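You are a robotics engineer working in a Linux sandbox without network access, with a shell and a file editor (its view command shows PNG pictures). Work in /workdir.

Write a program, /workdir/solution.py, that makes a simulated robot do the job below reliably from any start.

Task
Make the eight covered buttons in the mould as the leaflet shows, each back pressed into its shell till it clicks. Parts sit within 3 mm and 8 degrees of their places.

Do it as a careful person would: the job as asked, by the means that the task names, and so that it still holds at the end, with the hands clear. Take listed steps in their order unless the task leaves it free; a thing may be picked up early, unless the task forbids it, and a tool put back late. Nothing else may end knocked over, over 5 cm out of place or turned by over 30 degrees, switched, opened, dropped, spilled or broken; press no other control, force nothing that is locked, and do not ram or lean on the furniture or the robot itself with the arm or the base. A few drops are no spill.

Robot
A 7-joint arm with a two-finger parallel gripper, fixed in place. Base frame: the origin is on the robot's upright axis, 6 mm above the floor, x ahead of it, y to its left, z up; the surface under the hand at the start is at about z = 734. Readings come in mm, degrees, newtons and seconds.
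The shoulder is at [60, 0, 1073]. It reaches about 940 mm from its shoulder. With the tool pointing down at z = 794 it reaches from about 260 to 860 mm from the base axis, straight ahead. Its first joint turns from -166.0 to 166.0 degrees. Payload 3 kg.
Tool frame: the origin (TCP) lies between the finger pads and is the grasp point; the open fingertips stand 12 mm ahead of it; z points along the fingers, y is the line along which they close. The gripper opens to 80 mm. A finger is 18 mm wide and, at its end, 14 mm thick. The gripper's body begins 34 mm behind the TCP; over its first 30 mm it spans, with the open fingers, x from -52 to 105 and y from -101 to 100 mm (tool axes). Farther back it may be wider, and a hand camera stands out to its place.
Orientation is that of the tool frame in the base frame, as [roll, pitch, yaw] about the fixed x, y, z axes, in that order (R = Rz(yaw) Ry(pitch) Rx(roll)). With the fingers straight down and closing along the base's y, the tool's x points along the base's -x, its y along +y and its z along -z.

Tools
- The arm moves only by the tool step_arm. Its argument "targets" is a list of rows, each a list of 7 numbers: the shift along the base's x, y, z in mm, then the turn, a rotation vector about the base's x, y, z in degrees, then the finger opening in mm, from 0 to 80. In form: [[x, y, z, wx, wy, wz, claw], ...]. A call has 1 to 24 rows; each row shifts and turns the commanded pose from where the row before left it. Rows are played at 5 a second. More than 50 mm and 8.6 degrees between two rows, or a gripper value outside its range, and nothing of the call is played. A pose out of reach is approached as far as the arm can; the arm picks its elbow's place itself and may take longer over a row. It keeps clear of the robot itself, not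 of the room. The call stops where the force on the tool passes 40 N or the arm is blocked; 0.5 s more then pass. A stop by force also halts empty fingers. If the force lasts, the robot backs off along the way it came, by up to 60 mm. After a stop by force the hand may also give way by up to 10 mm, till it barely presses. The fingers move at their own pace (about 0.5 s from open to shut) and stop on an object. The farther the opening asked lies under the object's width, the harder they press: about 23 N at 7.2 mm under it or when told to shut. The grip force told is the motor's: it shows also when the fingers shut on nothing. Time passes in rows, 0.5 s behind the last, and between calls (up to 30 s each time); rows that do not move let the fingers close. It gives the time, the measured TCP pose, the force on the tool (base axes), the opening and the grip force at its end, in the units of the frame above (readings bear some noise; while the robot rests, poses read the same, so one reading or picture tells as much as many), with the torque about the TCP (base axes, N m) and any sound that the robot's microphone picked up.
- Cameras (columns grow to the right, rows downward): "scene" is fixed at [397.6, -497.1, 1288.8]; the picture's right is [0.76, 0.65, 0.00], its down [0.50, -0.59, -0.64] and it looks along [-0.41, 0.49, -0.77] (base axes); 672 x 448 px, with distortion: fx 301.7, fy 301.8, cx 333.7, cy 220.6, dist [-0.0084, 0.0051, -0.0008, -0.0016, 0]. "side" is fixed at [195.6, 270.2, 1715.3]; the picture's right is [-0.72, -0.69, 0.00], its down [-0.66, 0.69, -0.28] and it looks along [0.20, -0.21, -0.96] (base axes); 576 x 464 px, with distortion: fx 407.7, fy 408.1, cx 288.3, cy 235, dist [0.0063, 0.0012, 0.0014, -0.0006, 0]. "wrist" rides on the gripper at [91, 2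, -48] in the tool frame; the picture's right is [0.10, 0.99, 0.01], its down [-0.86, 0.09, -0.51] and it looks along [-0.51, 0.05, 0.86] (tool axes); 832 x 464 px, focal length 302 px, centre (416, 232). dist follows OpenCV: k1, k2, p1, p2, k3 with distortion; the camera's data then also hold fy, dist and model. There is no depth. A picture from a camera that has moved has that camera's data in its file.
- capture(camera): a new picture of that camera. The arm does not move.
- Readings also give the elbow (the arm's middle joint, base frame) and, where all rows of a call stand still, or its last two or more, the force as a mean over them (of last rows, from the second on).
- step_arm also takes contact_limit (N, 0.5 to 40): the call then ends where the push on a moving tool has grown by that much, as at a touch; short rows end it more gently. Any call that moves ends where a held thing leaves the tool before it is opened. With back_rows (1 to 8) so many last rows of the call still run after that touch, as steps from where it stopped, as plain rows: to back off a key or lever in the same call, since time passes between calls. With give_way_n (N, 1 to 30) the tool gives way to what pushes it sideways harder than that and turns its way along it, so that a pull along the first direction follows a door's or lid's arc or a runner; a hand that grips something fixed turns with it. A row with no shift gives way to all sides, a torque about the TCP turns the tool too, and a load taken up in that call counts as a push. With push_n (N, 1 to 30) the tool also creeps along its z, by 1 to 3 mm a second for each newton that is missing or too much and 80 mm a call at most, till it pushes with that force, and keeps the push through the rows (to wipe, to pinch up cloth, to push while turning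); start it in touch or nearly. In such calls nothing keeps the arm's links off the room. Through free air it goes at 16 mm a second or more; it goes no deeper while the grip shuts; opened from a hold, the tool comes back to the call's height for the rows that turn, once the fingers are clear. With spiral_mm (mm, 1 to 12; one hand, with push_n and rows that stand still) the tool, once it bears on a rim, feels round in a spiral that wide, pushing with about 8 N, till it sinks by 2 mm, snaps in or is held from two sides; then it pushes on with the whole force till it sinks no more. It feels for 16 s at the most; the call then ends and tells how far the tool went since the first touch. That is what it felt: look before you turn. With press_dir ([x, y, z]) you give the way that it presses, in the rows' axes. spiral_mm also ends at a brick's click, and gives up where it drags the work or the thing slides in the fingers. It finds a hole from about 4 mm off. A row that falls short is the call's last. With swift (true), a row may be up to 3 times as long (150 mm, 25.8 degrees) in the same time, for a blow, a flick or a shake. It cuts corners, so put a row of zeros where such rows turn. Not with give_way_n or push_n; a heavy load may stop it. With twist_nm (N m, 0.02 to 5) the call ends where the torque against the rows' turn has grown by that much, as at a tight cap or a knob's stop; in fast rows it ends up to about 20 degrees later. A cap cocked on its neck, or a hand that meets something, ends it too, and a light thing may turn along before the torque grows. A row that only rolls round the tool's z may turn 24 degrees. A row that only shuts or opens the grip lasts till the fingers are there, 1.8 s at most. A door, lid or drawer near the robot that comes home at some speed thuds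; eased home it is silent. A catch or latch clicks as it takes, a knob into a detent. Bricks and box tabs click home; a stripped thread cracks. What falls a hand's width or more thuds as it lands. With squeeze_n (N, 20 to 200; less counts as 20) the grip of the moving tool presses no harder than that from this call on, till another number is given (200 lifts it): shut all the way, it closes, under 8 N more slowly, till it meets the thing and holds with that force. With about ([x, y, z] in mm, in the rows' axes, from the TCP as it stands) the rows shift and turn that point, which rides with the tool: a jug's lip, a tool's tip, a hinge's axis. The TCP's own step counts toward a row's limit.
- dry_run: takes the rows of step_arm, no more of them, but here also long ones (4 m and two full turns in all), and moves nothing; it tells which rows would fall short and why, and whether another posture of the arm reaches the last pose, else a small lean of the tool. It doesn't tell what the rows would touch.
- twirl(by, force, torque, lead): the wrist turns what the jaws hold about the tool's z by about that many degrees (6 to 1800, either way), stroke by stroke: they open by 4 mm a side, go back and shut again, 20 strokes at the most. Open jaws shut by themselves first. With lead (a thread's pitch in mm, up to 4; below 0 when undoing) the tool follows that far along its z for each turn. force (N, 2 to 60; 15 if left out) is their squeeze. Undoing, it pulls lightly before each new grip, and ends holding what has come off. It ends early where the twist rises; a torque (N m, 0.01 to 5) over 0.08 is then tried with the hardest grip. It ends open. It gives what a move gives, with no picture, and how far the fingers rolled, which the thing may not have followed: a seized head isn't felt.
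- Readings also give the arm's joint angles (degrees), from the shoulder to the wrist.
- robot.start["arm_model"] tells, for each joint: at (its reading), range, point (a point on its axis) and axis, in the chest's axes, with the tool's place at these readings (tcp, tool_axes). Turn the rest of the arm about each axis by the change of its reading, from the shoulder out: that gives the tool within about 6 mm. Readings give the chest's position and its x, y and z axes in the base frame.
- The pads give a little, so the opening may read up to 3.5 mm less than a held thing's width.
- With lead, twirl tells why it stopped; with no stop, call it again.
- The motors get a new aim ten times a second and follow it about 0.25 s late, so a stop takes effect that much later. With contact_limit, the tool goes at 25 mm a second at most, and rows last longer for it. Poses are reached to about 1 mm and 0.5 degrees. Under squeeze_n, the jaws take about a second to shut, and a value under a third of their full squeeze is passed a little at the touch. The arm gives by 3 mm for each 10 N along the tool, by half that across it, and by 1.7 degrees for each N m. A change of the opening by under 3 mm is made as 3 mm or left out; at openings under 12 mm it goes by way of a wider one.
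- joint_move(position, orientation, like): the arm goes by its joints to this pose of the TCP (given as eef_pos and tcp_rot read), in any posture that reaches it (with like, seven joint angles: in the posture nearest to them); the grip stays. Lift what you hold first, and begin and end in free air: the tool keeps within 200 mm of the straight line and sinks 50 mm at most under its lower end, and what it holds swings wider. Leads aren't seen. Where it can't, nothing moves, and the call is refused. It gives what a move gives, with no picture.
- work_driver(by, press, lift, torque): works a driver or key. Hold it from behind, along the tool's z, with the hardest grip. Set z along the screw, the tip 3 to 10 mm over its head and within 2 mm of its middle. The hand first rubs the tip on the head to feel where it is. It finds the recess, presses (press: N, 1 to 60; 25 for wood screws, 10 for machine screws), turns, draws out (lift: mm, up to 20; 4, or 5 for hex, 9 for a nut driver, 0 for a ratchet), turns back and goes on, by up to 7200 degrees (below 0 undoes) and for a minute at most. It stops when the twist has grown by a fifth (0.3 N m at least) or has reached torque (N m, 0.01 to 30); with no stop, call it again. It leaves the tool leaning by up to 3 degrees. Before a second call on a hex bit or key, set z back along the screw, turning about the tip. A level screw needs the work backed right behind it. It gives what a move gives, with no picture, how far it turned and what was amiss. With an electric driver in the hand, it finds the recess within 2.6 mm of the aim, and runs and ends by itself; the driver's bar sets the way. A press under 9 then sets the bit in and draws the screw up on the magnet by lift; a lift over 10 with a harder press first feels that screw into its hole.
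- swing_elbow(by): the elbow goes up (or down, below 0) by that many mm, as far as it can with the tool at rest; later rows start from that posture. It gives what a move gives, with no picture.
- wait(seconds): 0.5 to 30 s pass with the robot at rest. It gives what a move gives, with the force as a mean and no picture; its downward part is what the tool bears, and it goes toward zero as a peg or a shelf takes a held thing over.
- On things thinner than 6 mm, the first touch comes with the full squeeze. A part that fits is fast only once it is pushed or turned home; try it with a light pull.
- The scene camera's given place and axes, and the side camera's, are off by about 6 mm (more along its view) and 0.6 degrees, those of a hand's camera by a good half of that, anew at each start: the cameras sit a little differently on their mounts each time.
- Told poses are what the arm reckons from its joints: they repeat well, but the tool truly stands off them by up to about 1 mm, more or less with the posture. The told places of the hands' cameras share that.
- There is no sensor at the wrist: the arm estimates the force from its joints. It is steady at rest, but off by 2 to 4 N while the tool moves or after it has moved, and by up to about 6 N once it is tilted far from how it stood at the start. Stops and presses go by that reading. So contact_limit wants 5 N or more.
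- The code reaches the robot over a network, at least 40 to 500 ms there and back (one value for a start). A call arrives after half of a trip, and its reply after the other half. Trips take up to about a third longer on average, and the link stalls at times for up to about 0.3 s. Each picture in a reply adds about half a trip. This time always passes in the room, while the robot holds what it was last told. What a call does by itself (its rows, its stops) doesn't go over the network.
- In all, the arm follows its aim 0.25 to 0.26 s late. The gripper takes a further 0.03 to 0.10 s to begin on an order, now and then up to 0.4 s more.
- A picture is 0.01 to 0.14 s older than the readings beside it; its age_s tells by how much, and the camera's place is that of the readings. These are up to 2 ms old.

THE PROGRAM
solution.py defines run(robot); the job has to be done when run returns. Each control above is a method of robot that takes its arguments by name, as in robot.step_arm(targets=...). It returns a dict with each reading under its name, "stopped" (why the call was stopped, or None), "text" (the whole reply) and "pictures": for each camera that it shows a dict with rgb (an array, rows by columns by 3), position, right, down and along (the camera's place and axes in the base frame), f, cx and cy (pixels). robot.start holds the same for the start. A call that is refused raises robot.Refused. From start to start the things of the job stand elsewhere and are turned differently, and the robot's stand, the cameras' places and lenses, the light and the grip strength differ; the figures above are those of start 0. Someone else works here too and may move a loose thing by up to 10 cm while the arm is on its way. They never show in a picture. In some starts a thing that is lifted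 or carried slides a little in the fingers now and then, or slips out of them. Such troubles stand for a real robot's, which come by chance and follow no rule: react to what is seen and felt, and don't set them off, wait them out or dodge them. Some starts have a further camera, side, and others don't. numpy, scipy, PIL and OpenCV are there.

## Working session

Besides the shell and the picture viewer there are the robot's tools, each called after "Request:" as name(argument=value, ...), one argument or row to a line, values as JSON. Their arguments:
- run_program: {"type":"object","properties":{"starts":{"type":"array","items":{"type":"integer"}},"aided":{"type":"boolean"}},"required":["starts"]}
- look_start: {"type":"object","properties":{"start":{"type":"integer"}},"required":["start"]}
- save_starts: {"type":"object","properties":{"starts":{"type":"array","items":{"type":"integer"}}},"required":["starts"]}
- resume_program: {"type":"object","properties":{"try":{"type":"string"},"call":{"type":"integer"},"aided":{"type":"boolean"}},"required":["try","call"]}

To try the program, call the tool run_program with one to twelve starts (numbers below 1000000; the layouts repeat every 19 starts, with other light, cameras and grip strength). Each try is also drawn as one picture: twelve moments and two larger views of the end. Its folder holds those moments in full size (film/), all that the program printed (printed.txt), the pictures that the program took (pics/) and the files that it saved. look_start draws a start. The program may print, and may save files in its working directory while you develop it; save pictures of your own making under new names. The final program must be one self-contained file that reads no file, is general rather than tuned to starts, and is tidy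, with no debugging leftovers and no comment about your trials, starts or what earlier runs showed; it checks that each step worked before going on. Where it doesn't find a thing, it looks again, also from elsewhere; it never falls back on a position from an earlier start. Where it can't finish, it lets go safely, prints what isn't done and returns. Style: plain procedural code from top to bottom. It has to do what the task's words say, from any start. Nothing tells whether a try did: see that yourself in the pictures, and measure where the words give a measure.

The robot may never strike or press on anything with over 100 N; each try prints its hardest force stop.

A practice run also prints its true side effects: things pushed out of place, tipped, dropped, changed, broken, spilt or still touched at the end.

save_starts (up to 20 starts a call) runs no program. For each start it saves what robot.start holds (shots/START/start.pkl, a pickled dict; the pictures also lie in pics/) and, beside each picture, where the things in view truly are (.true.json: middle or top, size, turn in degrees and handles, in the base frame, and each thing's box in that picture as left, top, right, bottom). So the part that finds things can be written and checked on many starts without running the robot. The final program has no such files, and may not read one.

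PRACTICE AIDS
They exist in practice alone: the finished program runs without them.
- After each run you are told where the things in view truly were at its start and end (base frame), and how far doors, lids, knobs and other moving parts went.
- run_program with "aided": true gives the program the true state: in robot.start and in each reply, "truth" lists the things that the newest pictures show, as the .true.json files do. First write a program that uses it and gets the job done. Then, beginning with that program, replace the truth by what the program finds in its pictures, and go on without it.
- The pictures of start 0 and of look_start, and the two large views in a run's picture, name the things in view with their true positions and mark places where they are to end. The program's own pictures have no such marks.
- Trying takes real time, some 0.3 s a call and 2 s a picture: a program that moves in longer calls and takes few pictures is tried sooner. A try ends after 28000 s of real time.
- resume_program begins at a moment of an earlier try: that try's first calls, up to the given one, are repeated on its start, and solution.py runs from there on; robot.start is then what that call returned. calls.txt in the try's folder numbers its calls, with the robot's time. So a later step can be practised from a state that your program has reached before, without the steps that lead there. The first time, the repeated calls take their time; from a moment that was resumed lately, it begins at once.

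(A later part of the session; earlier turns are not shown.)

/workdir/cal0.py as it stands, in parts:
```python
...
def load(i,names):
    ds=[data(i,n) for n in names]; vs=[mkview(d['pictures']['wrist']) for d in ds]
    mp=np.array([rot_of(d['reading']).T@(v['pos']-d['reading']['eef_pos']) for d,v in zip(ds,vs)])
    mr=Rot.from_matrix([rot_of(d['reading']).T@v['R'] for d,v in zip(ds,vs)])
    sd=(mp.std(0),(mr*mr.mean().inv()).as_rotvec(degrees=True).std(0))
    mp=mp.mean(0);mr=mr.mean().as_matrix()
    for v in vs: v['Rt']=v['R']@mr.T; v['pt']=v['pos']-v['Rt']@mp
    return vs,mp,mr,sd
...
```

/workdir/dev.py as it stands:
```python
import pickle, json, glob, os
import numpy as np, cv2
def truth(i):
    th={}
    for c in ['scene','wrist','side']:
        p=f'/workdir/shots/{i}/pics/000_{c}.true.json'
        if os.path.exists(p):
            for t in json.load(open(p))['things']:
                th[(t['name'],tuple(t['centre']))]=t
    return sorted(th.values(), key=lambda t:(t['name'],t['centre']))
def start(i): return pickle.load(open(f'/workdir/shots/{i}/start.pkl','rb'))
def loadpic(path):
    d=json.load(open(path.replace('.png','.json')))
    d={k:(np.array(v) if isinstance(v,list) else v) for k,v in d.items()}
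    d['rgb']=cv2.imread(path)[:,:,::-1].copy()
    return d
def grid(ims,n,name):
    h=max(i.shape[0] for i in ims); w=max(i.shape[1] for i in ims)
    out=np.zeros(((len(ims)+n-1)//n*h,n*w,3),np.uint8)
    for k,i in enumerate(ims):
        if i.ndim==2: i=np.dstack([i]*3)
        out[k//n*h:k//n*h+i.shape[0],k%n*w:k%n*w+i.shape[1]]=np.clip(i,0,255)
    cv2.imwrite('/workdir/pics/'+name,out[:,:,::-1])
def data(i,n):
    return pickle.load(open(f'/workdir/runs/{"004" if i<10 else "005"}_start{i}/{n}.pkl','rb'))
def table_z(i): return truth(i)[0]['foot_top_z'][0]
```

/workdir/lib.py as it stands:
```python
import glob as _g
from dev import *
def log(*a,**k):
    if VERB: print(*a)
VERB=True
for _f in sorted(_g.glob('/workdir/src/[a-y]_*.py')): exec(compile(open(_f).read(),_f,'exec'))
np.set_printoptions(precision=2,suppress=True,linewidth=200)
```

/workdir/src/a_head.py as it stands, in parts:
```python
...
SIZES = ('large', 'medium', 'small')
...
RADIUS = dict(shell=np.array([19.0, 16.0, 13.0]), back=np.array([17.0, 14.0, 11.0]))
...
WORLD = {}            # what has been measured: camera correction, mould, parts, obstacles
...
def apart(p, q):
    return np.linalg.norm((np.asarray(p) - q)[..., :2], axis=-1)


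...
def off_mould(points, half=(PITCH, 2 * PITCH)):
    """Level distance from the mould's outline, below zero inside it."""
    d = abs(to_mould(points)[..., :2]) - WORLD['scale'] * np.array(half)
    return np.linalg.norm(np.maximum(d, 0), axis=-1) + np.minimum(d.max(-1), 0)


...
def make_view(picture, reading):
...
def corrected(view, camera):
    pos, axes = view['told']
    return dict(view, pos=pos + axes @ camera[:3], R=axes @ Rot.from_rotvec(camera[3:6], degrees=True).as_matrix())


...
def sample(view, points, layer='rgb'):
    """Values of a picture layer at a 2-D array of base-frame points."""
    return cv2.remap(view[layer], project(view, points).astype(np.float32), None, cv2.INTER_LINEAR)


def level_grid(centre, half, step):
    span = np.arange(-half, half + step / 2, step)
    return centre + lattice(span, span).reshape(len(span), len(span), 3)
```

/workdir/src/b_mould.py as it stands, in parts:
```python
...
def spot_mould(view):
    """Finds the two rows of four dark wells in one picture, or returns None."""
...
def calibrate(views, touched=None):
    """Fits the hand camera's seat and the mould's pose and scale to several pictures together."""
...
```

Request:
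run_program(
  starts=[95,96,97,98,99,100,101,102,103,104],
)

```text
start 95: the program ran to its end; ended at 54 s after 33 calls; force stops 0; side effects: none; picture: runs/008_start95/film.png
truly, at the start (base frame, mm): large button shell middle [343.0, 293.0, 740.0], turned -103.0 degrees; medium button shell middle [456.0, -250.0, 740.0], turned -79.0 degrees; large button shell middle [228.0, -297.0, 740.0], turned -133.0 degrees; small button shell middle [354.0, -274.0, 740.0], turned 131.0 degrees; medium button shell middle [568.0, 74.0, 740.0], turned 76.0 degrees; small button shell middle [536.0, -267.0, 740.0], turned 147.0 degrees; medium button shell middle [377.0, 240.0, 740.0], turned -74.0 degrees; large button shell middle [420.0, 169.0, 740.0], turned 65.0 degrees; large button back middle [538.0, 130.0, 741.0], turned -30.0 degrees; medium button back middle [307.0, 181.0, 741.0], turned 59.0 degrees; large button back middle [309.0, -224.0, 741.0], turned -41.0 degrees; small button back middle [528.0, 220.0, 741.0], turned 168.0 degrees; medium button back middle [444.0, -304.0, 741.0], turned -35.0 degrees; small button back middle [483.0, 134.0, 741.0], turned 12.0 degrees; medium button back middle [310.0, -131.0, 741.0], turned 88.0 degrees; large button back middle [542.0, -175.0, 741.0], turned -162.0 degrees
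truly, at the end (base frame, mm): large button shell middle [343.0, 293.0, 740.0], turned -103.0 degrees; medium button shell middle [456.0, -250.0, 740.0], turned -79.0 degrees; large button shell middle [228.0, -297.0, 740.0], turned -133.0 degrees; small button shell middle [354.0, -274.0, 740.0], turned 131.0 degrees; medium button shell middle [568.0, 74.0, 740.0], turned 76.0 degrees; small button shell middle [536.0, -267.0, 740.0], turned 147.0 degrees; medium button shell middle [377.0, 240.0, 740.0], turned -74.0 degrees; large button shell middle [420.0, 169.0, 740.0], turned 65.0 degrees; large button back middle [538.0, 130.0, 741.0], turned -30.0 degrees; medium button back middle [307.0, 181.0, 741.0], turned 59.0 degrees; large button back middle [309.0, -224.0, 741.0], turned -41.0 degrees; small button back middle [528.0, 220.0, 741.0], turned 168.0 degrees; medium button back middle [444.0, -304.0, 741.0], turned -35.0 degrees; small button back middle [483.0, 134.0, 741.0], turned 12.0 degrees; medium button back middle [310.0, -131.0, 741.0], turned 88.0 degrees; large button back middle [542.0, -175.0, 741.0], turned -162.0 degrees

start 96: the program ran to its end; ended at 56 s after 34 calls; force stops 0; side effects: none; picture: runs/008_start96/film.png
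truly, at the start (base frame, mm): large button shell middle [225.0, 649.0, 745.0], turned -80.0 degrees; medium button shell middle [322.0, 602.0, 745.0], turned -68.0 degrees; large button shell middle [254.0, 494.0, 745.0], turned -75.0 degrees; small button shell middle [231.0, 709.0, 745.0], turned -65.0 degrees; medium button shell middle [256.0, 592.0, 745.0], turned -73.0 degrees; small button shell middle [82.0, 539.0, 745.0], turned -25.0 degrees; medium button shell middle [187.0, 416.0, 745.0], turned -70.0 degrees; large button shell middle [605.0, 282.0, 745.0], turned 71.0 degrees; large button back middle [441.0, 125.0, 747.0], turned 28.0 degrees; medium button back middle [427.0, 660.0, 747.0], turned -142.0 degrees; large button back middle [201.0, 361.0, 747.0], turned 108.0 degrees; small button back middle [542.0, 268.0, 747.0], turned 88.0 degrees; medium button back middle [401.0, 76.0, 747.0], turned 0.0 degrees; small button back middle [520.0, 167.0, 747.0], turned 3.0 degrees; medium button back middle [506.0, 235.0, 747.0], turned 25.0 degrees; large button back middle [584.0, 350.0, 747.0], turned 151.0 degrees
truly, at the end (base frame, mm): large button shell middle [225.0, 649.0, 745.0], turned -80.0 degrees; medium button shell middle [322.0, 602.0, 745.0], turned -68.0 degrees; large button shell middle [254.0, 494.0, 745.0], turned -75.0 degrees; small button shell middle [231.0, 709.0, 745.0], turned -65.0 degrees; medium button shell middle [256.0, 592.0, 745.0], turned -73.0 degrees; small button shell middle [82.0, 539.0, 745.0], turned -25.0 degrees; medium button shell middle [187.0, 416.0, 745.0], turned -70.0 degrees; large button shell middle [605.0, 282.0, 745.0], turned 71.0 degrees; large button back middle [441.0, 125.0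, 747.0], turned 28.0 degrees; medium button back middle [427.0, 660.0, 747.0], turned -142.0 degrees; large button back middle [201.0, 361.0, 747.0], turned 108.0 degrees; small button back middle [542.0, 268.0, 747.0], turned 88.0 degrees; medium button back middle [401.0, 76.0, 747.0], turned 0.0 degrees; small button back middle [520.0, 167.0, 747.0], turned 3.0 degrees; medium button back middle [506.0, 235.0, 747.0], turned 25.0 degrees; large button back middle [584.0, 350.0, 747.0], turned 151.0 degrees

start 97: the program ran to its end; ended at 48 s after 33 calls; force stops 0; side effects: none; picture: runs/008_start97/film.png
truly, at the start (base frame, mm): large button shell middle [429.0, -124.0, 751.0], turned -122.0 degrees; medium button shell middle [307.0, -538.0, 751.0], turned -100.0 degrees; large button shell middle [538.0, -59.0, 751.0], turned -116.0 degrees; small button shell middle [304.0, -107.0, 751.0], turned -168.0 degrees; medium button shell middle [545.0, -261.0, 751.0], turned -107.0 degrees; small button shell middle [601.0, -67.0, 751.0], turned 44.0 degrees; medium button shell middle [695.0, -104.0, 751.0], turned -161.0 degrees; large button shell middle [586.0, -220.0, 751.0], turned -84.0 degrees; large button back middle [392.0, 15.0, 753.0], turned -107.0 degrees; medium button back middle [419.0, -461.0, 753.0], turned -34.0 degrees; large button back middle [221.0, -341.0, 753.0], turned 54.0 degrees; small button back middle [266.0, -517.0, 753.0], turned -127.0 degrees; medium button back middle [186.0, -386.0, 753.0], turned 56.0 degrees; small button back middle [125.0, -448.0, 753.0], turned -58.0 degrees; medium button back middle [301.0, -165.0, 753.0], turned -161.0 degrees; large button back middle [283.0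, -429.0, 753.0], turned -80.0 degrees
truly, at the end (base frame, mm): large button shell middle [429.0, -124.0, 751.0], turned -122.0 degrees; medium button shell middle [307.0, -538.0, 751.0], turned -100.0 degrees; large button shell middle [538.0, -59.0, 751.0], turned -116.0 degrees; small button shell middle [304.0, -107.0, 751.0], turned -168.0 degrees; medium button shell middle [545.0, -261.0, 751.0], turned -107.0 degrees; small button shell middle [601.0, -67.0, 751.0], turned 44.0 degrees; medium button shell middle [695.0, -104.0, 751.0], turned -161.0 degrees; large button shell middle [586.0, -220.0, 751.0], turned -84.0 degrees; large button back middle [392.0, 15.0, 753.0], turned -107.0 degrees; medium button back middle [419.0, -461.0, 753.0], turned -34.0 degrees; large button back middle [221.0, -341.0, 753.0], turned 54.0 degrees; small button back middle [266.0, -517.0, 753.0], turned -127.0 degrees; medium button back middle [186.0, -386.0, 753.0], turned 56.0 degrees; small button back middle [125.0, -448.0, 753.0], turned -58.0 degrees; medium button back middle [301.0, -165.0, 753.0], turned -161.0 degrees; large button back middle [283.0, -429.0, 753.0], turned -80.0 degrees

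start 98: the program ran to its end; ended at 50 s after 34 calls; force stops 0; side effects: none; picture: runs/008_start98/film.png
truly, at the start (base frame, mm): large button shell middle [380.0, 677.0, 740.0], turned -16.0 degrees; medium button shell middle [226.0, 557.0, 740.0], turned -51.0 degrees; large button shell middle [597.0, 425.0, 740.0], turned -17.0 degrees; small button shell middle [661.0, 291.0, 740.0], turned -49.0 degrees; medium button shell middle [202.0, 448.0, 740.0], turned 58.0 degrees; small button shell middle [142.0, 549.0, 740.0], turned -84.0 degrees; medium button shell middle [350.0, 381.0, 740.0], turned -16.0 degrees; large button shell middle [581.0, 225.0, 740.0], turned -77.0 degrees; large button back middle [638.0, 336.0, 742.0], turned -61.0 degrees; medium button back middle [254.0, 627.0, 742.0], turned -34.0 degrees; large button back middle [172.0, 508.0, 742.0], turned 125.0 degrees; small button back middle [336.0, 321.0, 742.0], turned -25.0 degrees; medium button back middle [526.0, 206.0, 742.0], turned -51.0 degrees; small button back middle [316.0, 608.0, 742.0], turned -178.0 degrees; medium button back middle [260.0, 733.0, 742.0], turned 34.0 degrees; large button back middle [548.0, 117.0, 742.0], turned -21.0 degrees
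truly, at the end (base frame, mm): large button shell middle [380.0, 677.0, 740.0], turned -16.0 degrees; medium button shell middle [226.0, 557.0, 740.0], turned -51.0 degrees; large button shell middle [597.0, 425.0, 740.0], turned -17.0 degrees; small button shell middle [661.0, 291.0, 740.0], turned -49.0 degrees; medium button shell middle [202.0, 448.0, 740.0], turned 58.0 degrees; small button shell middle [142.0, 549.0, 740.0], turned -84.0 degrees; medium button shell middle [350.0, 381.0, 740.0], turned -16.0 degrees; large button shell middle [581.0, 225.0, 740.0], turned -77.0 degrees; large button back middle [638.0, 336.0, 742.0], turned -61.0 degrees; medium button back middle [254.0, 627.0, 742.0], turned -34.0 degrees; large button back middle [172.0, 508.0, 742.0], turned 125.0 degrees; small button back middle [336.0, 321.0, 742.0], turned -25.0 degrees; medium button back middle [526.0, 206.0, 742.0], turned -51.0 degrees; small button back middle [316.0, 608.0, 742.0], turned -178.0 degrees; medium button back middle [260.0, 733.0, 742.0], turned 34.0 degrees; large button back middle [548.0, 117.0, 742.0], turned -21.0 degrees

start 99: the program ran to its end; ended at 66 s after 33 calls; force stops 0; side effects: none; picture: runs/008_start99/film.png
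truly, at the start (base frame, mm): large button shell middle [530.0, -247.0, 750.0], turned -103.0 degrees; medium button shell middle [351.0, -30.0, 750.0], turned -93.0 degrees; large button shell middle [471.0, -252.0, 750.0], turned 18.0 degrees; small button shell middle [542.0, 250.0, 750.0], turned -140.0 degrees; medium button shell middle [356.0, 108.0, 750.0], turned -137.0 degrees; small button shell middle [433.0, 173.0, 750.0], turned -114.0 degrees; medium button shell middle [432.0, 334.0, 750.0], turned -101.0 degrees; large button shell middle [648.0, 319.0, 750.0], turned -30.0 degrees; large button back middle [457.0, 244.0, 752.0], turned -116.0 degrees; medium button back middle [380.0, 255.0, 752.0], turned -31.0 degrees; large button back middle [301.0, -152.0, 752.0], turned 128.0 degrees; small button back middle [310.0, 26.0, 752.0], turned 95.0 degrees; medium button back middle [524.0, 210.0, 752.0], turned -164.0 degrees; small button back middle [642.0, 229.0, 752.0], turned 33.0 degrees; medium button back middle [603.0, -16.0, 752.0], turned 86.0 degrees; large button back middle [576.0, -216.0, 752.0], turned 35.0 degrees
truly, at the end (base frame, mm): large button shell middle [530.0, -247.0, 750.0], turned -103.0 degrees; medium button shell middle [351.0, -30.0, 750.0], turned -93.0 degrees; large button shell middle [471.0, -252.0, 750.0], turned 18.0 degrees; small button shell middle [542.0, 250.0, 750.0], turned -140.0 degrees; medium button shell middle [356.0, 108.0, 750.0], turned -137.0 degrees; small button shell middle [433.0, 173.0, 750.0], turned -114.0 degrees; medium button shell middle [432.0, 334.0, 750.0], turned -101.0 degrees; large button shell middle [648.0, 319.0, 750.0], turned -30.0 degrees; large button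 back middle [457.0, 244.0, 752.0], turned -116.0 degrees; medium button back middle [380.0, 255.0, 752.0], turned -31.0 degrees; large button back middle [301.0, -152.0, 752.0], turned 128.0 degrees; small button back middle [310.0, 26.0, 752.0], turned 95.0 degrees; medium button back middle [524.0, 210.0, 752.0], turned -164.0 degrees; small button back middle [642.0, 229.0, 752.0], turned 33.0 degrees; medium button back middle [603.0, -16.0, 752.0], turned 86.0 degrees; large button back middle [576.0, -216.0, 752.0], turned 35.0 degrees

start 100: the program ran to its end; ended at 61 s after 35 calls; force stops 0; side effects: none; picture: runs/008_start100/film.png
truly, at the start (base frame, mm): large button shell middle [285.0, 488.0, 741.0], turned -43.0 degrees; medium button shell middle [217.0, 540.0, 741.0], turned -27.0 degrees; large button shell middle [283.0, 706.0, 741.0], turned -95.0 degrees; small button shell middle [218.0, 631.0, 741.0], turned -65.0 degrees; medium button shell middle [212.0, 484.0, 741.0], turned -82.0 degrees; small button shell middle [421.0, 579.0, 741.0], turned 161.0 degrees; medium button shell middle [346.0, 615.0, 741.0], turned -27.0 degrees; large button shell middle [358.0, 680.0, 741.0], turned -91.0 degrees; large button back middle [654.0, 188.0, 743.0], turned 98.0 degrees; medium button back middle [570.0, 365.0, 743.0], turned 148.0 degrees; large button back middle [327.0, 285.0, 743.0], turned -99.0 degrees; small button back middle [452.0, 164.0, 743.0], turned -180.0 degrees; medium button back middle [449.0, 107.0, 743.0], turned 97.0 degrees; small button back middle [364.0, 332.0, 743.0], turned 91.0 degrees; medium button back middle [570.0, 178.0, 743.0], turned -126.0 degrees; large button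 back middle [594.0, 292.0, 743.0], turned -68.0 degrees
truly, at the end (base frame, mm): large button shell middle [285.0, 488.0, 741.0], turned -43.0 degrees; medium button shell middle [217.0, 540.0, 741.0], turned -27.0 degrees; large button shell middle [283.0, 706.0, 741.0], turned -95.0 degrees; small button shell middle [218.0, 631.0, 741.0], turned -65.0 degrees; medium button shell middle [212.0, 484.0, 741.0], turned -82.0 degrees; small button shell middle [421.0, 579.0, 741.0], turned 161.0 degrees; medium button shell middle [346.0, 615.0, 741.0], turned -27.0 degrees; large button shell middle [358.0, 680.0, 741.0], turned -91.0 degrees; large button back middle [654.0, 188.0, 743.0], turned 98.0 degrees; medium button back middle [570.0, 365.0, 743.0], turned 148.0 degrees; large button back middle [327.0, 285.0, 743.0], turned -99.0 degrees; small button back middle [452.0, 164.0, 743.0], turned -180.0 degrees; medium button back middle [449.0, 107.0, 743.0], turned 97.0 degrees; small button back middle [364.0, 332.0, 743.0], turned 91.0 degrees; medium button back middle [570.0, 178.0, 743.0], turned -126.0 degrees; large button back middle [594.0, 292.0, 743.0], turned -68.0 degrees

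start 101: the program ran to its end; ended at 49 s after 33 calls; force stops 0; side effects: none; picture: runs/008_start101/film.png
truly, at the start (base frame, mm): large button shell middle [311.0, 191.0, 742.0], turned 40.0 degrees; medium button shell middle [531.0, 269.0, 742.0], turned -57.0 degrees; large button shell middle [625.0, 202.0, 742.0], turned -94.0 degrees; small button shell middle [327.0, -156.0, 742.0], turned -102.0 degrees; medium button shell middle [398.0, 212.0, 742.0], turned -53.0 degrees; small button shell middle [272.0, 333.0, 742.0], turned -92.0 degrees; medium button shell middle [445.0, 304.0, 742.0], turned -108.0 degrees; large button shell middle [496.0, -131.0, 742.0], turned -54.0 degrees; large button back middle [374.0, 305.0, 743.0], turned -165.0 degrees; medium button back middle [411.0, -36.0, 743.0], turned -127.0 degrees; large button back middle [290.0, -82.0, 743.0], turned 103.0 degrees; small button back middle [588.0, 351.0, 743.0], turned 53.0 degrees; medium button back middle [357.0, 166.0, 743.0], turned 116.0 degrees; small button back middle [310.0, -192.0, 743.0], turned 39.0 degrees; medium button back middle [505.0, -217.0, 743.0], turned 174.0 degrees; large button back middle [587.0, -30.0, 743.0], turned 157.0 degrees
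truly, at the end (base frame, mm): large button shell middle [311.0, 191.0, 742.0], turned 40.0 degrees; medium button shell middle [531.0, 269.0, 742.0], turned -57.0 degrees; large button shell middle [625.0, 202.0, 742.0], turned -94.0 degrees; small button shell middle [327.0, -156.0, 742.0], turned -102.0 degrees; medium button shell middle [398.0, 212.0, 742.0], turned -53.0 degrees; small button shell middle [272.0, 333.0, 742.0], turned -92.0 degrees; medium button shell middle [445.0, 304.0, 742.0], turned -108.0 degrees; large button shell middle [496.0, -131.0, 742.0], turned -54.0 degrees; large button back middle [374.0, 305.0, 743.0], turned -165.0 degrees; medium button back middle [411.0, -36.0, 743.0], turned -127.0 degrees; large button back middle [290.0, -82.0, 743.0], turned 103.0 degrees; small button back middle [588.0, 351.0, 743.0], turned 53.0 degrees; medium button back middle [357.0, 166.0, 743.0], turned 116.0 degrees; small button back middle [310.0, -192.0, 743.0], turned 39.0 degrees; medium button back middle [505.0, -217.0, 743.0], turned 174.0 degrees; large button back middle [587.0, -30.0, 743.0], turned 157.0 degrees

start 102: the program ran to its end; ended at 53 s after 34 calls; force stops 0; side effects: none; picture: runs/008_start102/film.png
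truly, at the start (base frame, mm): large button shell middle [562.0, 304.0, 749.0], turned -96.0 degrees; medium button shell middle [357.0, 216.0, 749.0], turned -62.0 degrees; large button shell middle [329.0, 4.0, 749.0], turned -102.0 degrees; small button shell middle [575.0, 244.0, 749.0], turned -106.0 degrees; medium button shell middle [412.0, 268.0, 749.0], turned -76.0 degrees; small button shell middle [392.0, -243.0, 749.0], turned 170.0 degrees; medium button shell middle [534.0, -129.0, 749.0], turned -66.0 degrees; large button shell middle [533.0, -182.0, 749.0], turned -81.0 degrees; large button back middle [622.0, 200.0, 751.0], turned -99.0 degrees; medium button back middle [388.0, 15.0, 751.0], turned 154.0 degrees; large button back middle [355.0, 340.0, 751.0], turned 24.0 degrees; small button back middle [279.0, -111.0, 751.0], turned -179.0 degrees; medium button back middle [370.0, -74.0, 751.0], turned 164.0 degrees; small button back middle [607.0, -112.0, 751.0], turned 133.0 degrees; medium button back middle [575.0, 381.0, 751.0], turned -167.0 degrees; large button back middle [461.0, 223.0, 751.0], turned 33.0 degrees
truly, at the end (base frame, mm): large button shell middle [562.0, 304.0, 749.0], turned -96.0 degrees; medium button shell middle [357.0, 216.0, 749.0], turned -62.0 degrees; large button shell middle [329.0, 4.0, 749.0], turned -102.0 degrees; small button shell middle [575.0, 244.0, 749.0], turned -106.0 degrees; medium button shell middle [412.0, 268.0, 749.0], turned -76.0 degrees; small button shell middle [392.0, -243.0, 749.0], turned 170.0 degrees; medium button shell middle [534.0, -129.0, 749.0], turned -66.0 degrees; large button shell middle [533.0, -182.0, 749.0], turned -81.0 degrees; large button back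 middle [622.0, 200.0, 751.0], turned -99.0 degrees; medium button back middle [388.0, 15.0, 751.0], turned 154.0 degrees; large button back middle [355.0, 340.0, 751.0], turned 24.0 degrees; small button back middle [279.0, -111.0, 751.0], turned -179.0 degrees; medium button back middle [370.0, -74.0, 751.0], turned 164.0 degrees; small button back middle [607.0, -112.0, 751.0], turned 133.0 degrees; medium button back middle [575.0, 381.0, 751.0], turned -167.0 degrees; large button back middle [461.0, 223.0, 751.0], turned 33.0 degrees

start 103: the program ran to its end; ended at 46 s after 33 calls; force stops 0; side effects: none; picture: runs/008_start103/film.png
truly, at the start (base frame, mm): large button shell middle [448.0, 309.0, 749.0], turned -66.0 degrees; medium button shell middle [518.0, 265.0, 749.0], turned -104.0 degrees; large button shell middle [372.0, 322.0, 749.0], turned -107.0 degrees; small button shell middle [289.0, 226.0, 749.0], turned -102.0 degrees; medium button shell middle [503.0, 314.0, 749.0], turned -130.0 degrees; small button shell middle [330.0, 217.0, 749.0], turned 121.0 degrees; medium button shell middle [281.0, 325.0, 749.0], turned -85.0 degrees; large button shell middle [573.0, 321.0, 749.0], turned 7.0 degrees; large button back middle [359.0, -17.0, 751.0], turned 3.0 degrees; medium button back middle [301.0, -114.0, 751.0], turned -61.0 degrees; large button back middle [245.0, 363.0, 751.0], turned -172.0 degrees; small button back middle [263.0, -24.0, 751.0], turned 158.0 degrees; medium button back middle [552.0, -32.0, 751.0], turned 21.0 degrees; small button back middle [471.0, -57.0, 751.0], turned 16.0 degrees; medium button back middle [516.0, -204.0, 751.0], turned -140.0 degrees; large button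 back middle [345.0, -156.0, 751.0], turned -8.0 degrees
truly, at the end (base frame, mm): large button shell middle [448.0, 309.0, 749.0], turned -66.0 degrees; medium button shell middle [518.0, 265.0, 749.0], turned -104.0 degrees; large button shell middle [372.0, 322.0, 749.0], turned -107.0 degrees; small button shell middle [289.0, 226.0, 749.0], turned -102.0 degrees; medium button shell middle [503.0, 314.0, 749.0], turned -130.0 degrees; small button shell middle [330.0, 217.0, 749.0], turned 121.0 degrees; medium button shell middle [281.0, 325.0, 749.0], turned -85.0 degrees; large button shell middle [573.0, 321.0, 749.0], turned 7.0 degrees; large button back middle [359.0, -17.0, 751.0], turned 3.0 degrees; medium button back middle [301.0, -114.0, 751.0], turned -61.0 degrees; large button back middle [245.0, 363.0, 751.0], turned -172.0 degrees; small button back middle [263.0, -24.0, 751.0], turned 158.0 degrees; medium button back middle [552.0, -32.0, 751.0], turned 21.0 degrees; small button back middle [471.0, -57.0, 751.0], turned 16.0 degrees; medium button back middle [516.0, -204.0, 751.0], turned -140.0 degrees; large button back middle [345.0, -156.0, 751.0], turned -8.0 degrees

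start 104: the program ran to its end; ended at 47 s after 34 calls; force stops 0; side effects: none; picture: runs/008_start104/film.png
truly, at the start (base frame, mm): large button shell middle [689.0, -180.0, 750.0], turned -95.0 degrees; medium button shell middle [597.0, 164.0, 750.0], turned -37.0 degrees; large button shell middle [490.0, 103.0, 750.0], turned -69.0 degrees; small button shell middle [801.0, 128.0, 750.0], turned -85.0 degrees; medium button shell middle [447.0, 280.0, 750.0], turned -113.0 degrees; small button shell middle [451.0, -31.0, 750.0], turned 175.0 degrees; medium button shell middle [662.0, 324.0, 750.0], turned -56.0 degrees; large button shell middle [740.0, -57.0, 750.0], turned -89.0 degrees; large button back middle [550.0, -3.0, 751.0], turned 37.0 degrees; medium button back middle [761.0, -152.0, 751.0], turned 7.0 degrees; large button back middle [498.0, 266.0, 751.0], turned -24.0 degrees; small button back middle [618.0, -234.0, 751.0], turned -22.0 degrees; medium button back middle [461.0, -146.0, 751.0], turned -137.0 degrees; small button back middle [444.0, 46.0, 751.0], turned 157.0 degrees; medium button back middle [756.0, 248.0, 751.0], turned 148.0 degrees; large button back middle [515.0, -75.0, 751.0], turned -61.0 degrees
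truly, at the end (base frame, mm): large button shell middle [689.0, -180.0, 750.0], turned -95.0 degrees; medium button shell middle [597.0, 164.0, 750.0], turned -37.0 degrees; large button shell middle [490.0, 103.0, 750.0], turned -69.0 degrees; small button shell middle [801.0, 128.0, 750.0], turned -85.0 degrees; medium button shell middle [447.0, 280.0, 750.0], turned -113.0 degrees; small button shell middle [451.0, -31.0, 750.0], turned 175.0 degrees; medium button shell middle [662.0, 324.0, 750.0], turned -56.0 degrees; large button shell middle [740.0, -57.0, 750.0], turned -89.0 degrees; large button back middle [550.0, -3.0, 751.0], turned 37.0 degrees; medium button back middle [761.0, -152.0, 751.0], turned 7.0 degrees; large button back middle [498.0, 266.0, 751.0], turned -24.0 degrees; small button back middle [618.0, -234.0, 751.0], turned -22.0 degrees; medium button back middle [461.0, -146.0, 751.0], turned -137.0 degrees; small button back middle [444.0, 46.0, 751.0], turned 157.0 degrees; medium button back middle [756.0, 248.0, 751.0], turned 148.0 degrees; large button back middle [515.0, -75.0, 751.0], turned -61.0 degrees
```

```bash
cd /workdir; grep -h -A1 touch runs/008_*/log.txt | cut -c1-170; grep move runs/008_start104/log.txt | cut -c1-120 | head -20
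cat >> lib.py <<'E'
def rundir(st): return sorted(_g.glob(f'/workdir/runs/*_start{st}'))[-1]
def rec(st,k): return pickle.load(open(f'{rundir(st)}/v{k}.pkl','rb'))
def nrec(st): return len(_g.glob(f'{rundir(st)}/v*.pkl'))
def V(st,k):
    d=rec(st,k); v=make_view(dict(d['pic'],rgb=cv2.imdecode(d['pic']['rgb'],1)),d['reading']); v['reading']=d['reading']; v['truth']=d['truth']; return v
E
cat > src/e_room.py <<'E'


# ---------------------------------------------------------------- room for the hand

MAP_HALF, MAP_STEP = 620.0, 2.0


def map_room(views):
    """Maps the distance to whatever is neither bare table, mould nor part; all of that is taken to be tall."""
    grid = level_grid(WORLD['foot'], MAP_HALF, MAP_STEP)
    busy, seen = np.zeros(grid.shape[:2], bool), np.zeros(grid.shape[:2], bool)
    for view in views:
        clear = (sample(view, grid, 'clear') > .99) & (apart(grid, view['pos']) < 480)
        clear = ndi.binary_erosion(clear, iterations=3)
        busy |= clear & (sample(view, grid, 'slope') > .035)
        seen |= clear
    busy &= off_mould(grid) > 42
    for part in WORLD['parts']:
        busy &= apart(grid, part['at']) > RADIUS[part['kind']][part['size']] + 24
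    filled = ndi.distance_transform_edt(ndi.distance_transform_edt(seen & ~busy) < 26 / MAP_STEP) > 25 / MAP_STEP
    solid = ndi.distance_transform_edt(ndi.distance_transform_edt(filled) < 11 / MAP_STEP) < 11 / MAP_STEP
    WORLD['room'] = MAP_STEP * (ndi.distance_transform_edt(~solid) - ndi.distance_transform_edt(solid))
    return busy, grid


def room_at(points):
    cells = ((points - WORLD['foot'])[..., :2] + MAP_HALF) / MAP_STEP
    return ndi.map_coordinates(WORLD['room'], np.moveaxis(cells, -1, 0), order=1, mode='nearest')
E
cat > t4.py <<'E'
from lib import *
VERB=False
ims=[]; W={}
old=pickle.load(open('W2.pkl','rb')) if os.path.exists('W2.pkl') else {}
for st in range(95,105):
    WORLD.clear(); WORLD['camera']=np.zeros(6)
    if st in old: WORLD.update(old[st])
    vs=[V(st,k) for k in range(nrec(st)-9,nrec(st)+1)]
    if st not in old:
        for v in vs: v['mould']=spot_mould(v)
        calibrate(vs); vs=[corrected(v,WORLD['camera']) for v in vs]; print([int(v['mould'] is not None) for v in vs])
    W[st]=dict(WORLD)
    WORLD['parts']=[dict(kind=t['name'].split()[2],size=SIZES.index(t['name'].split()[0]),at=np.array(t['centre'])) for t in truth(st%19)]
    busy,g=map_room(vs[:6])
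    st_=np.array([np.where(sample(v,g,'clear')[...,None]>.99,sample(v,g),np.nan) for v in vs[:6]])
    import warnings; warnings.simplefilter('ignore')
    im=np.nan_to_num(np.nanmedian(st_,0))
    im[busy]=im[busy]*.7+[0,0,70]
    im[abs(WORLD['room'])<2.5]=(255,0,0)
    M=cv2.getRotationMatrix2D((310,310),-WORLD['yaw'],1)
    ims.append(cv2.warpAffine(im,M,(621,621))[140:480,40:590])
pickle.dump(W,open('W2.pkl','wb'))
grid(ims,3,'t.png')
E
python3 t4.py
```

```text
61 touch {'z': 767.8, 'push': 7.9, 'clicked': False} -0.8087489219591362
61 calibration [ -1.77   2.6   -2.3   -0.23  -0.24  -0.13 413.02 408.98 755.8   31.2    0.96  -0.01  -0.01   0.17] 2659 0.16
--
49 touch {'z': 768.2, 'push': 6.199999999999999, 'clicked': False} -0.5182289808115002
49 calibration [ -1.58   1.02  -5.15   0.12  -0.16  -0.09 472.27 105.07 756.2   -4.49   0.97  -0.1   -0.01   0.19] 2642 0.18
--
53 touch {'z': 776.0, 'push': 6.0, 'clicked': False} -1.8218554705590577
53 calibration [ -4.6   -1.3   -3.56  -0.23  -0.29   0.09 496.56  60.62 764.    -2.85   1.01   0.03   0.09  -0.03] 2474 0.23
--
46 touch {'z': 774.8, 'push': 10.5, 'clicked': False} 0.4249487815213797
46 calibration [ -4.6   -1.32   2.79  -0.22   0.24   0.11 435.26 123.71 762.8    5.53   0.94  -0.1   -0.04   0.13] 2440 0.2
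--
47 touch {'z': 776.7, 'push': 7.8, 'clicked': False} 1.40154260352017
47 calibration [  0.74   0.25  -2.4    0.1    0.02  -0.08 633.13   5.72 764.7    3.21   1.    -0.04  -0.02   0.02] 2584 0.2
--
54 touch {'z': 766.0, 'push': 5.5, 'clicked': False} 0.40988388926348307
54 calibration [  2.55  -1.9    1.38   0.17   0.03  -0.14 447.36 -33.87 754.    -4.6    0.96  -0.01  -0.16   0.09] 2553 0.16
--
56 touch {'z': 771.2, 'push': 8.6, 'clicked': False} 0.6116689013365431
56 calibration [ -0.45   0.77 -10.96  -0.23   0.29   0.23 384.81 429.91 759.2   37.1    0.96   0.03  -0.15   0.06] 2635 0.15
--
48 touch {'z': 777.0, 'push': 6.9, 'clicked': False} -0.2133453780418222
48 calibration [  -2.68    1.3    -8.27   -0.06    0.13    0.07  407.26 -295.71  765.    -38.5     0.93   -0.11   -0.04    0.02] 2632 0.2
--
50 touch {'z': 766.8, 'push': 7.2, 'clicked': False} -0.573706525213538
50 calibration [  2.18   0.62  -1.6    0.05   0.14   0.34 433.74 435.64 754.8   37.5    0.97  -0.08  -0.1   -0.03] 2662 0.16
--
66 touch {'z': 776.3, 'push': 8.6, 'clicked': False} 0.7586498015566576
66 calibration [ -1.21   1.71  -0.74   0.17  -0.02  -0.02 489.97  32.33 764.3  -11.31   0.96  -0.03  -0.11  -0.04] 2633 0.18
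2    move [ 304.3  259.6 1080. ] 40 0 80 e [ 0.3 -0.4  0. ] [-0.5, 0.3, 1.3] 80.1  
4    move [ 374.8  139.6 1080. ] 20 0 80 e [ 0.2 -0.7 -0.5] [0.2, -0.3, 0.2] 80.1  
5    move [ 400.     2.7 1080. ] 0 0 80 e [ 0. -1.  0.] [1.0, 0.3, 0.0] 80.1  
7    move [595.8   2.9 954.9] 3 8 80 e [-0.  -0.1 -0.7] [0.1, -0.2, 0.7] 80.1  
8    move [655.7   6.3 954.9] 3 8 80 e [ 0.4 -0.5 -0. ] [0.2, -1.3, -0.2] 80.1  
11    move [642.7 236.  954.9] 3 8 80 e [ 0.5 -0.5 -0. ] [-0.5, -0.5, -0.9] 80.1  
12    move [522.9 229.2 954.9] 3 20 80 e [ 0.7 -1.7  0.6] [1.3, -1.4, 1.3] 80.1  
15    move [535.9  -0.5 954.9] 3 20 80 e [ 0.6 -0.1  0.1] [0.3, -0.3, -0.1] 80.1  
17    move [ 548.9 -230.1  954.9] 3 20 80 e [0.2 0.1 0.2] [0.3, -1.4, -0.4] 80.1  
19    move [ 668.7 -223.3  954.9] 3 8 80 e [ 0.3  0.4 -0.6] [0.3, -0.5, 0.4] 80.1  
20    move [595.8   2.9 954.9] 3 0 80 e [ 0.3  0.1 -0.5] [-0.2, -0.2, -0.4] 80.1  
25    move [634.2 -11.1 828.6] -77 0 80 e [0.9 0.1 0. ] [0.7, 1.1, 1.3] 80.1  
28    move [645.7   4.3 828.6] 3 0 80 e [0.4 0.4 0.8] [0.0, -0.4, 1.0] 80.1  
31    move [629.9  18.5 828.6] 93 0 80 e [ 0.5 -0.4  0.2] [0.9, 0.6, 1.2] 80.1  
34    move [615.8   5.3 828.6] 173 0 80 e [0.3 0.4 0.1] [-0.1, -0.6, 0.8] 80.1  
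38    move [633.1   5.7 815.3] 48 0 0 e [ 0.4 -0.3 -0.1] [-0.7, 0.0, 1.0] 0.0  
40    move [633.1   5.7 781.3] 48 0 0 e [-0.2  0.2 -0.4] [-0.1, -0.9, 0.7] 0.0  
41    move [633.1   5.7 781.3] 48 0 0 e [-0.2  0.4 -0.2] [-0.1, -0.7, 0.8] 0.0  
42    move [633.1   5.7 779.3] 48 0 0 e [-0.   0.3 -0.2] [0.6, -1.0, 1.2] 0.0  
44    move [633.1   5.7 777.3] 48 0 0 e [0.1 0.3 0.5] [0.8, -0.6, 1.1] 0.0  
calibration [  2.57  -2.2    1.7    0.15   0.03  -0.14 447.35 -33.87 753.58  -4.6    0.96  -0.01  -0.17   0.1 ] 2539 0.16
[1, 1, 0, 1, 0, 0, 0, 1, 0, 1]
calibration [ -0.52   0.37 -10.45  -0.26   0.3    0.23 384.8  429.91 758.59  37.1    0.96   0.03  -0.16   0.06] 2642 0.14
[1, 0, 0, 1, 0, 1, 0, 1, 0, 1]
calibration [  -2.67    1.45   -8.45   -0.05    0.13    0.07  407.26 -295.71  765.22  -38.5     0.93   -0.11   -0.04    0.01] 2645 0.2
[1, 0, 0, 1, 0, 1, 0, 1, 0, 1]
calibration [  2.19   0.98  -2.09   0.08   0.14   0.34 433.75 435.65 755.37  37.5    0.97  -0.09  -0.09  -0.03] 2669 0.15
[1, 1, 0, 1, 0, 1, 0, 1, 0, 1]
calibration [ -1.18   1.25  -0.08   0.14  -0.02  -0.02 489.95  32.34 763.54 -11.31   0.96  -0.03  -0.12  -0.03] 2633 0.17
[1, 1, 0, 1, 0, 0, 0, 1, 0, 1]
calibration [ -1.73   3.19  -2.93  -0.19  -0.25  -0.13 413.04 408.98 756.61  31.2    0.96  -0.01   0.     0.15] 2675 0.16
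[1, 1, 0, 1, 0, 1, 0, 1, 0, 1]
calibration [ -1.58   1.37  -5.6    0.15  -0.16  -0.09 472.27 105.07 756.74  -4.49   0.97  -0.09   0.     0.18] 2657 0.17
[1, 1, 0, 1, 0, 0, 0, 1, 0, 1]
calibration [ -4.63  -0.15  -5.15  -0.14  -0.28   0.09 496.59  60.62 765.83  -2.85   1.01   0.02   0.13  -0.04] 2494 0.21
[1, 0, 0, 1, 0, 1, 0, 1, 0, 1]
calibration [ -4.6   -1.56   3.05  -0.23   0.24   0.11 435.26 123.71 762.47   5.54   0.94  -0.1   -0.05   0.13] 2481 0.21
[1, 0, 0, 1, 0, 0, 0, 1, 0, 1]
calibration [  0.59  -0.66  -1.19   0.03   0.03  -0.09 633.09   5.72 763.29   3.22   1.    -0.04  -0.05   0.03] 2579 0.19
[1, 0, 0, 0, 0, 1, 0, 1, 0, 1]
```

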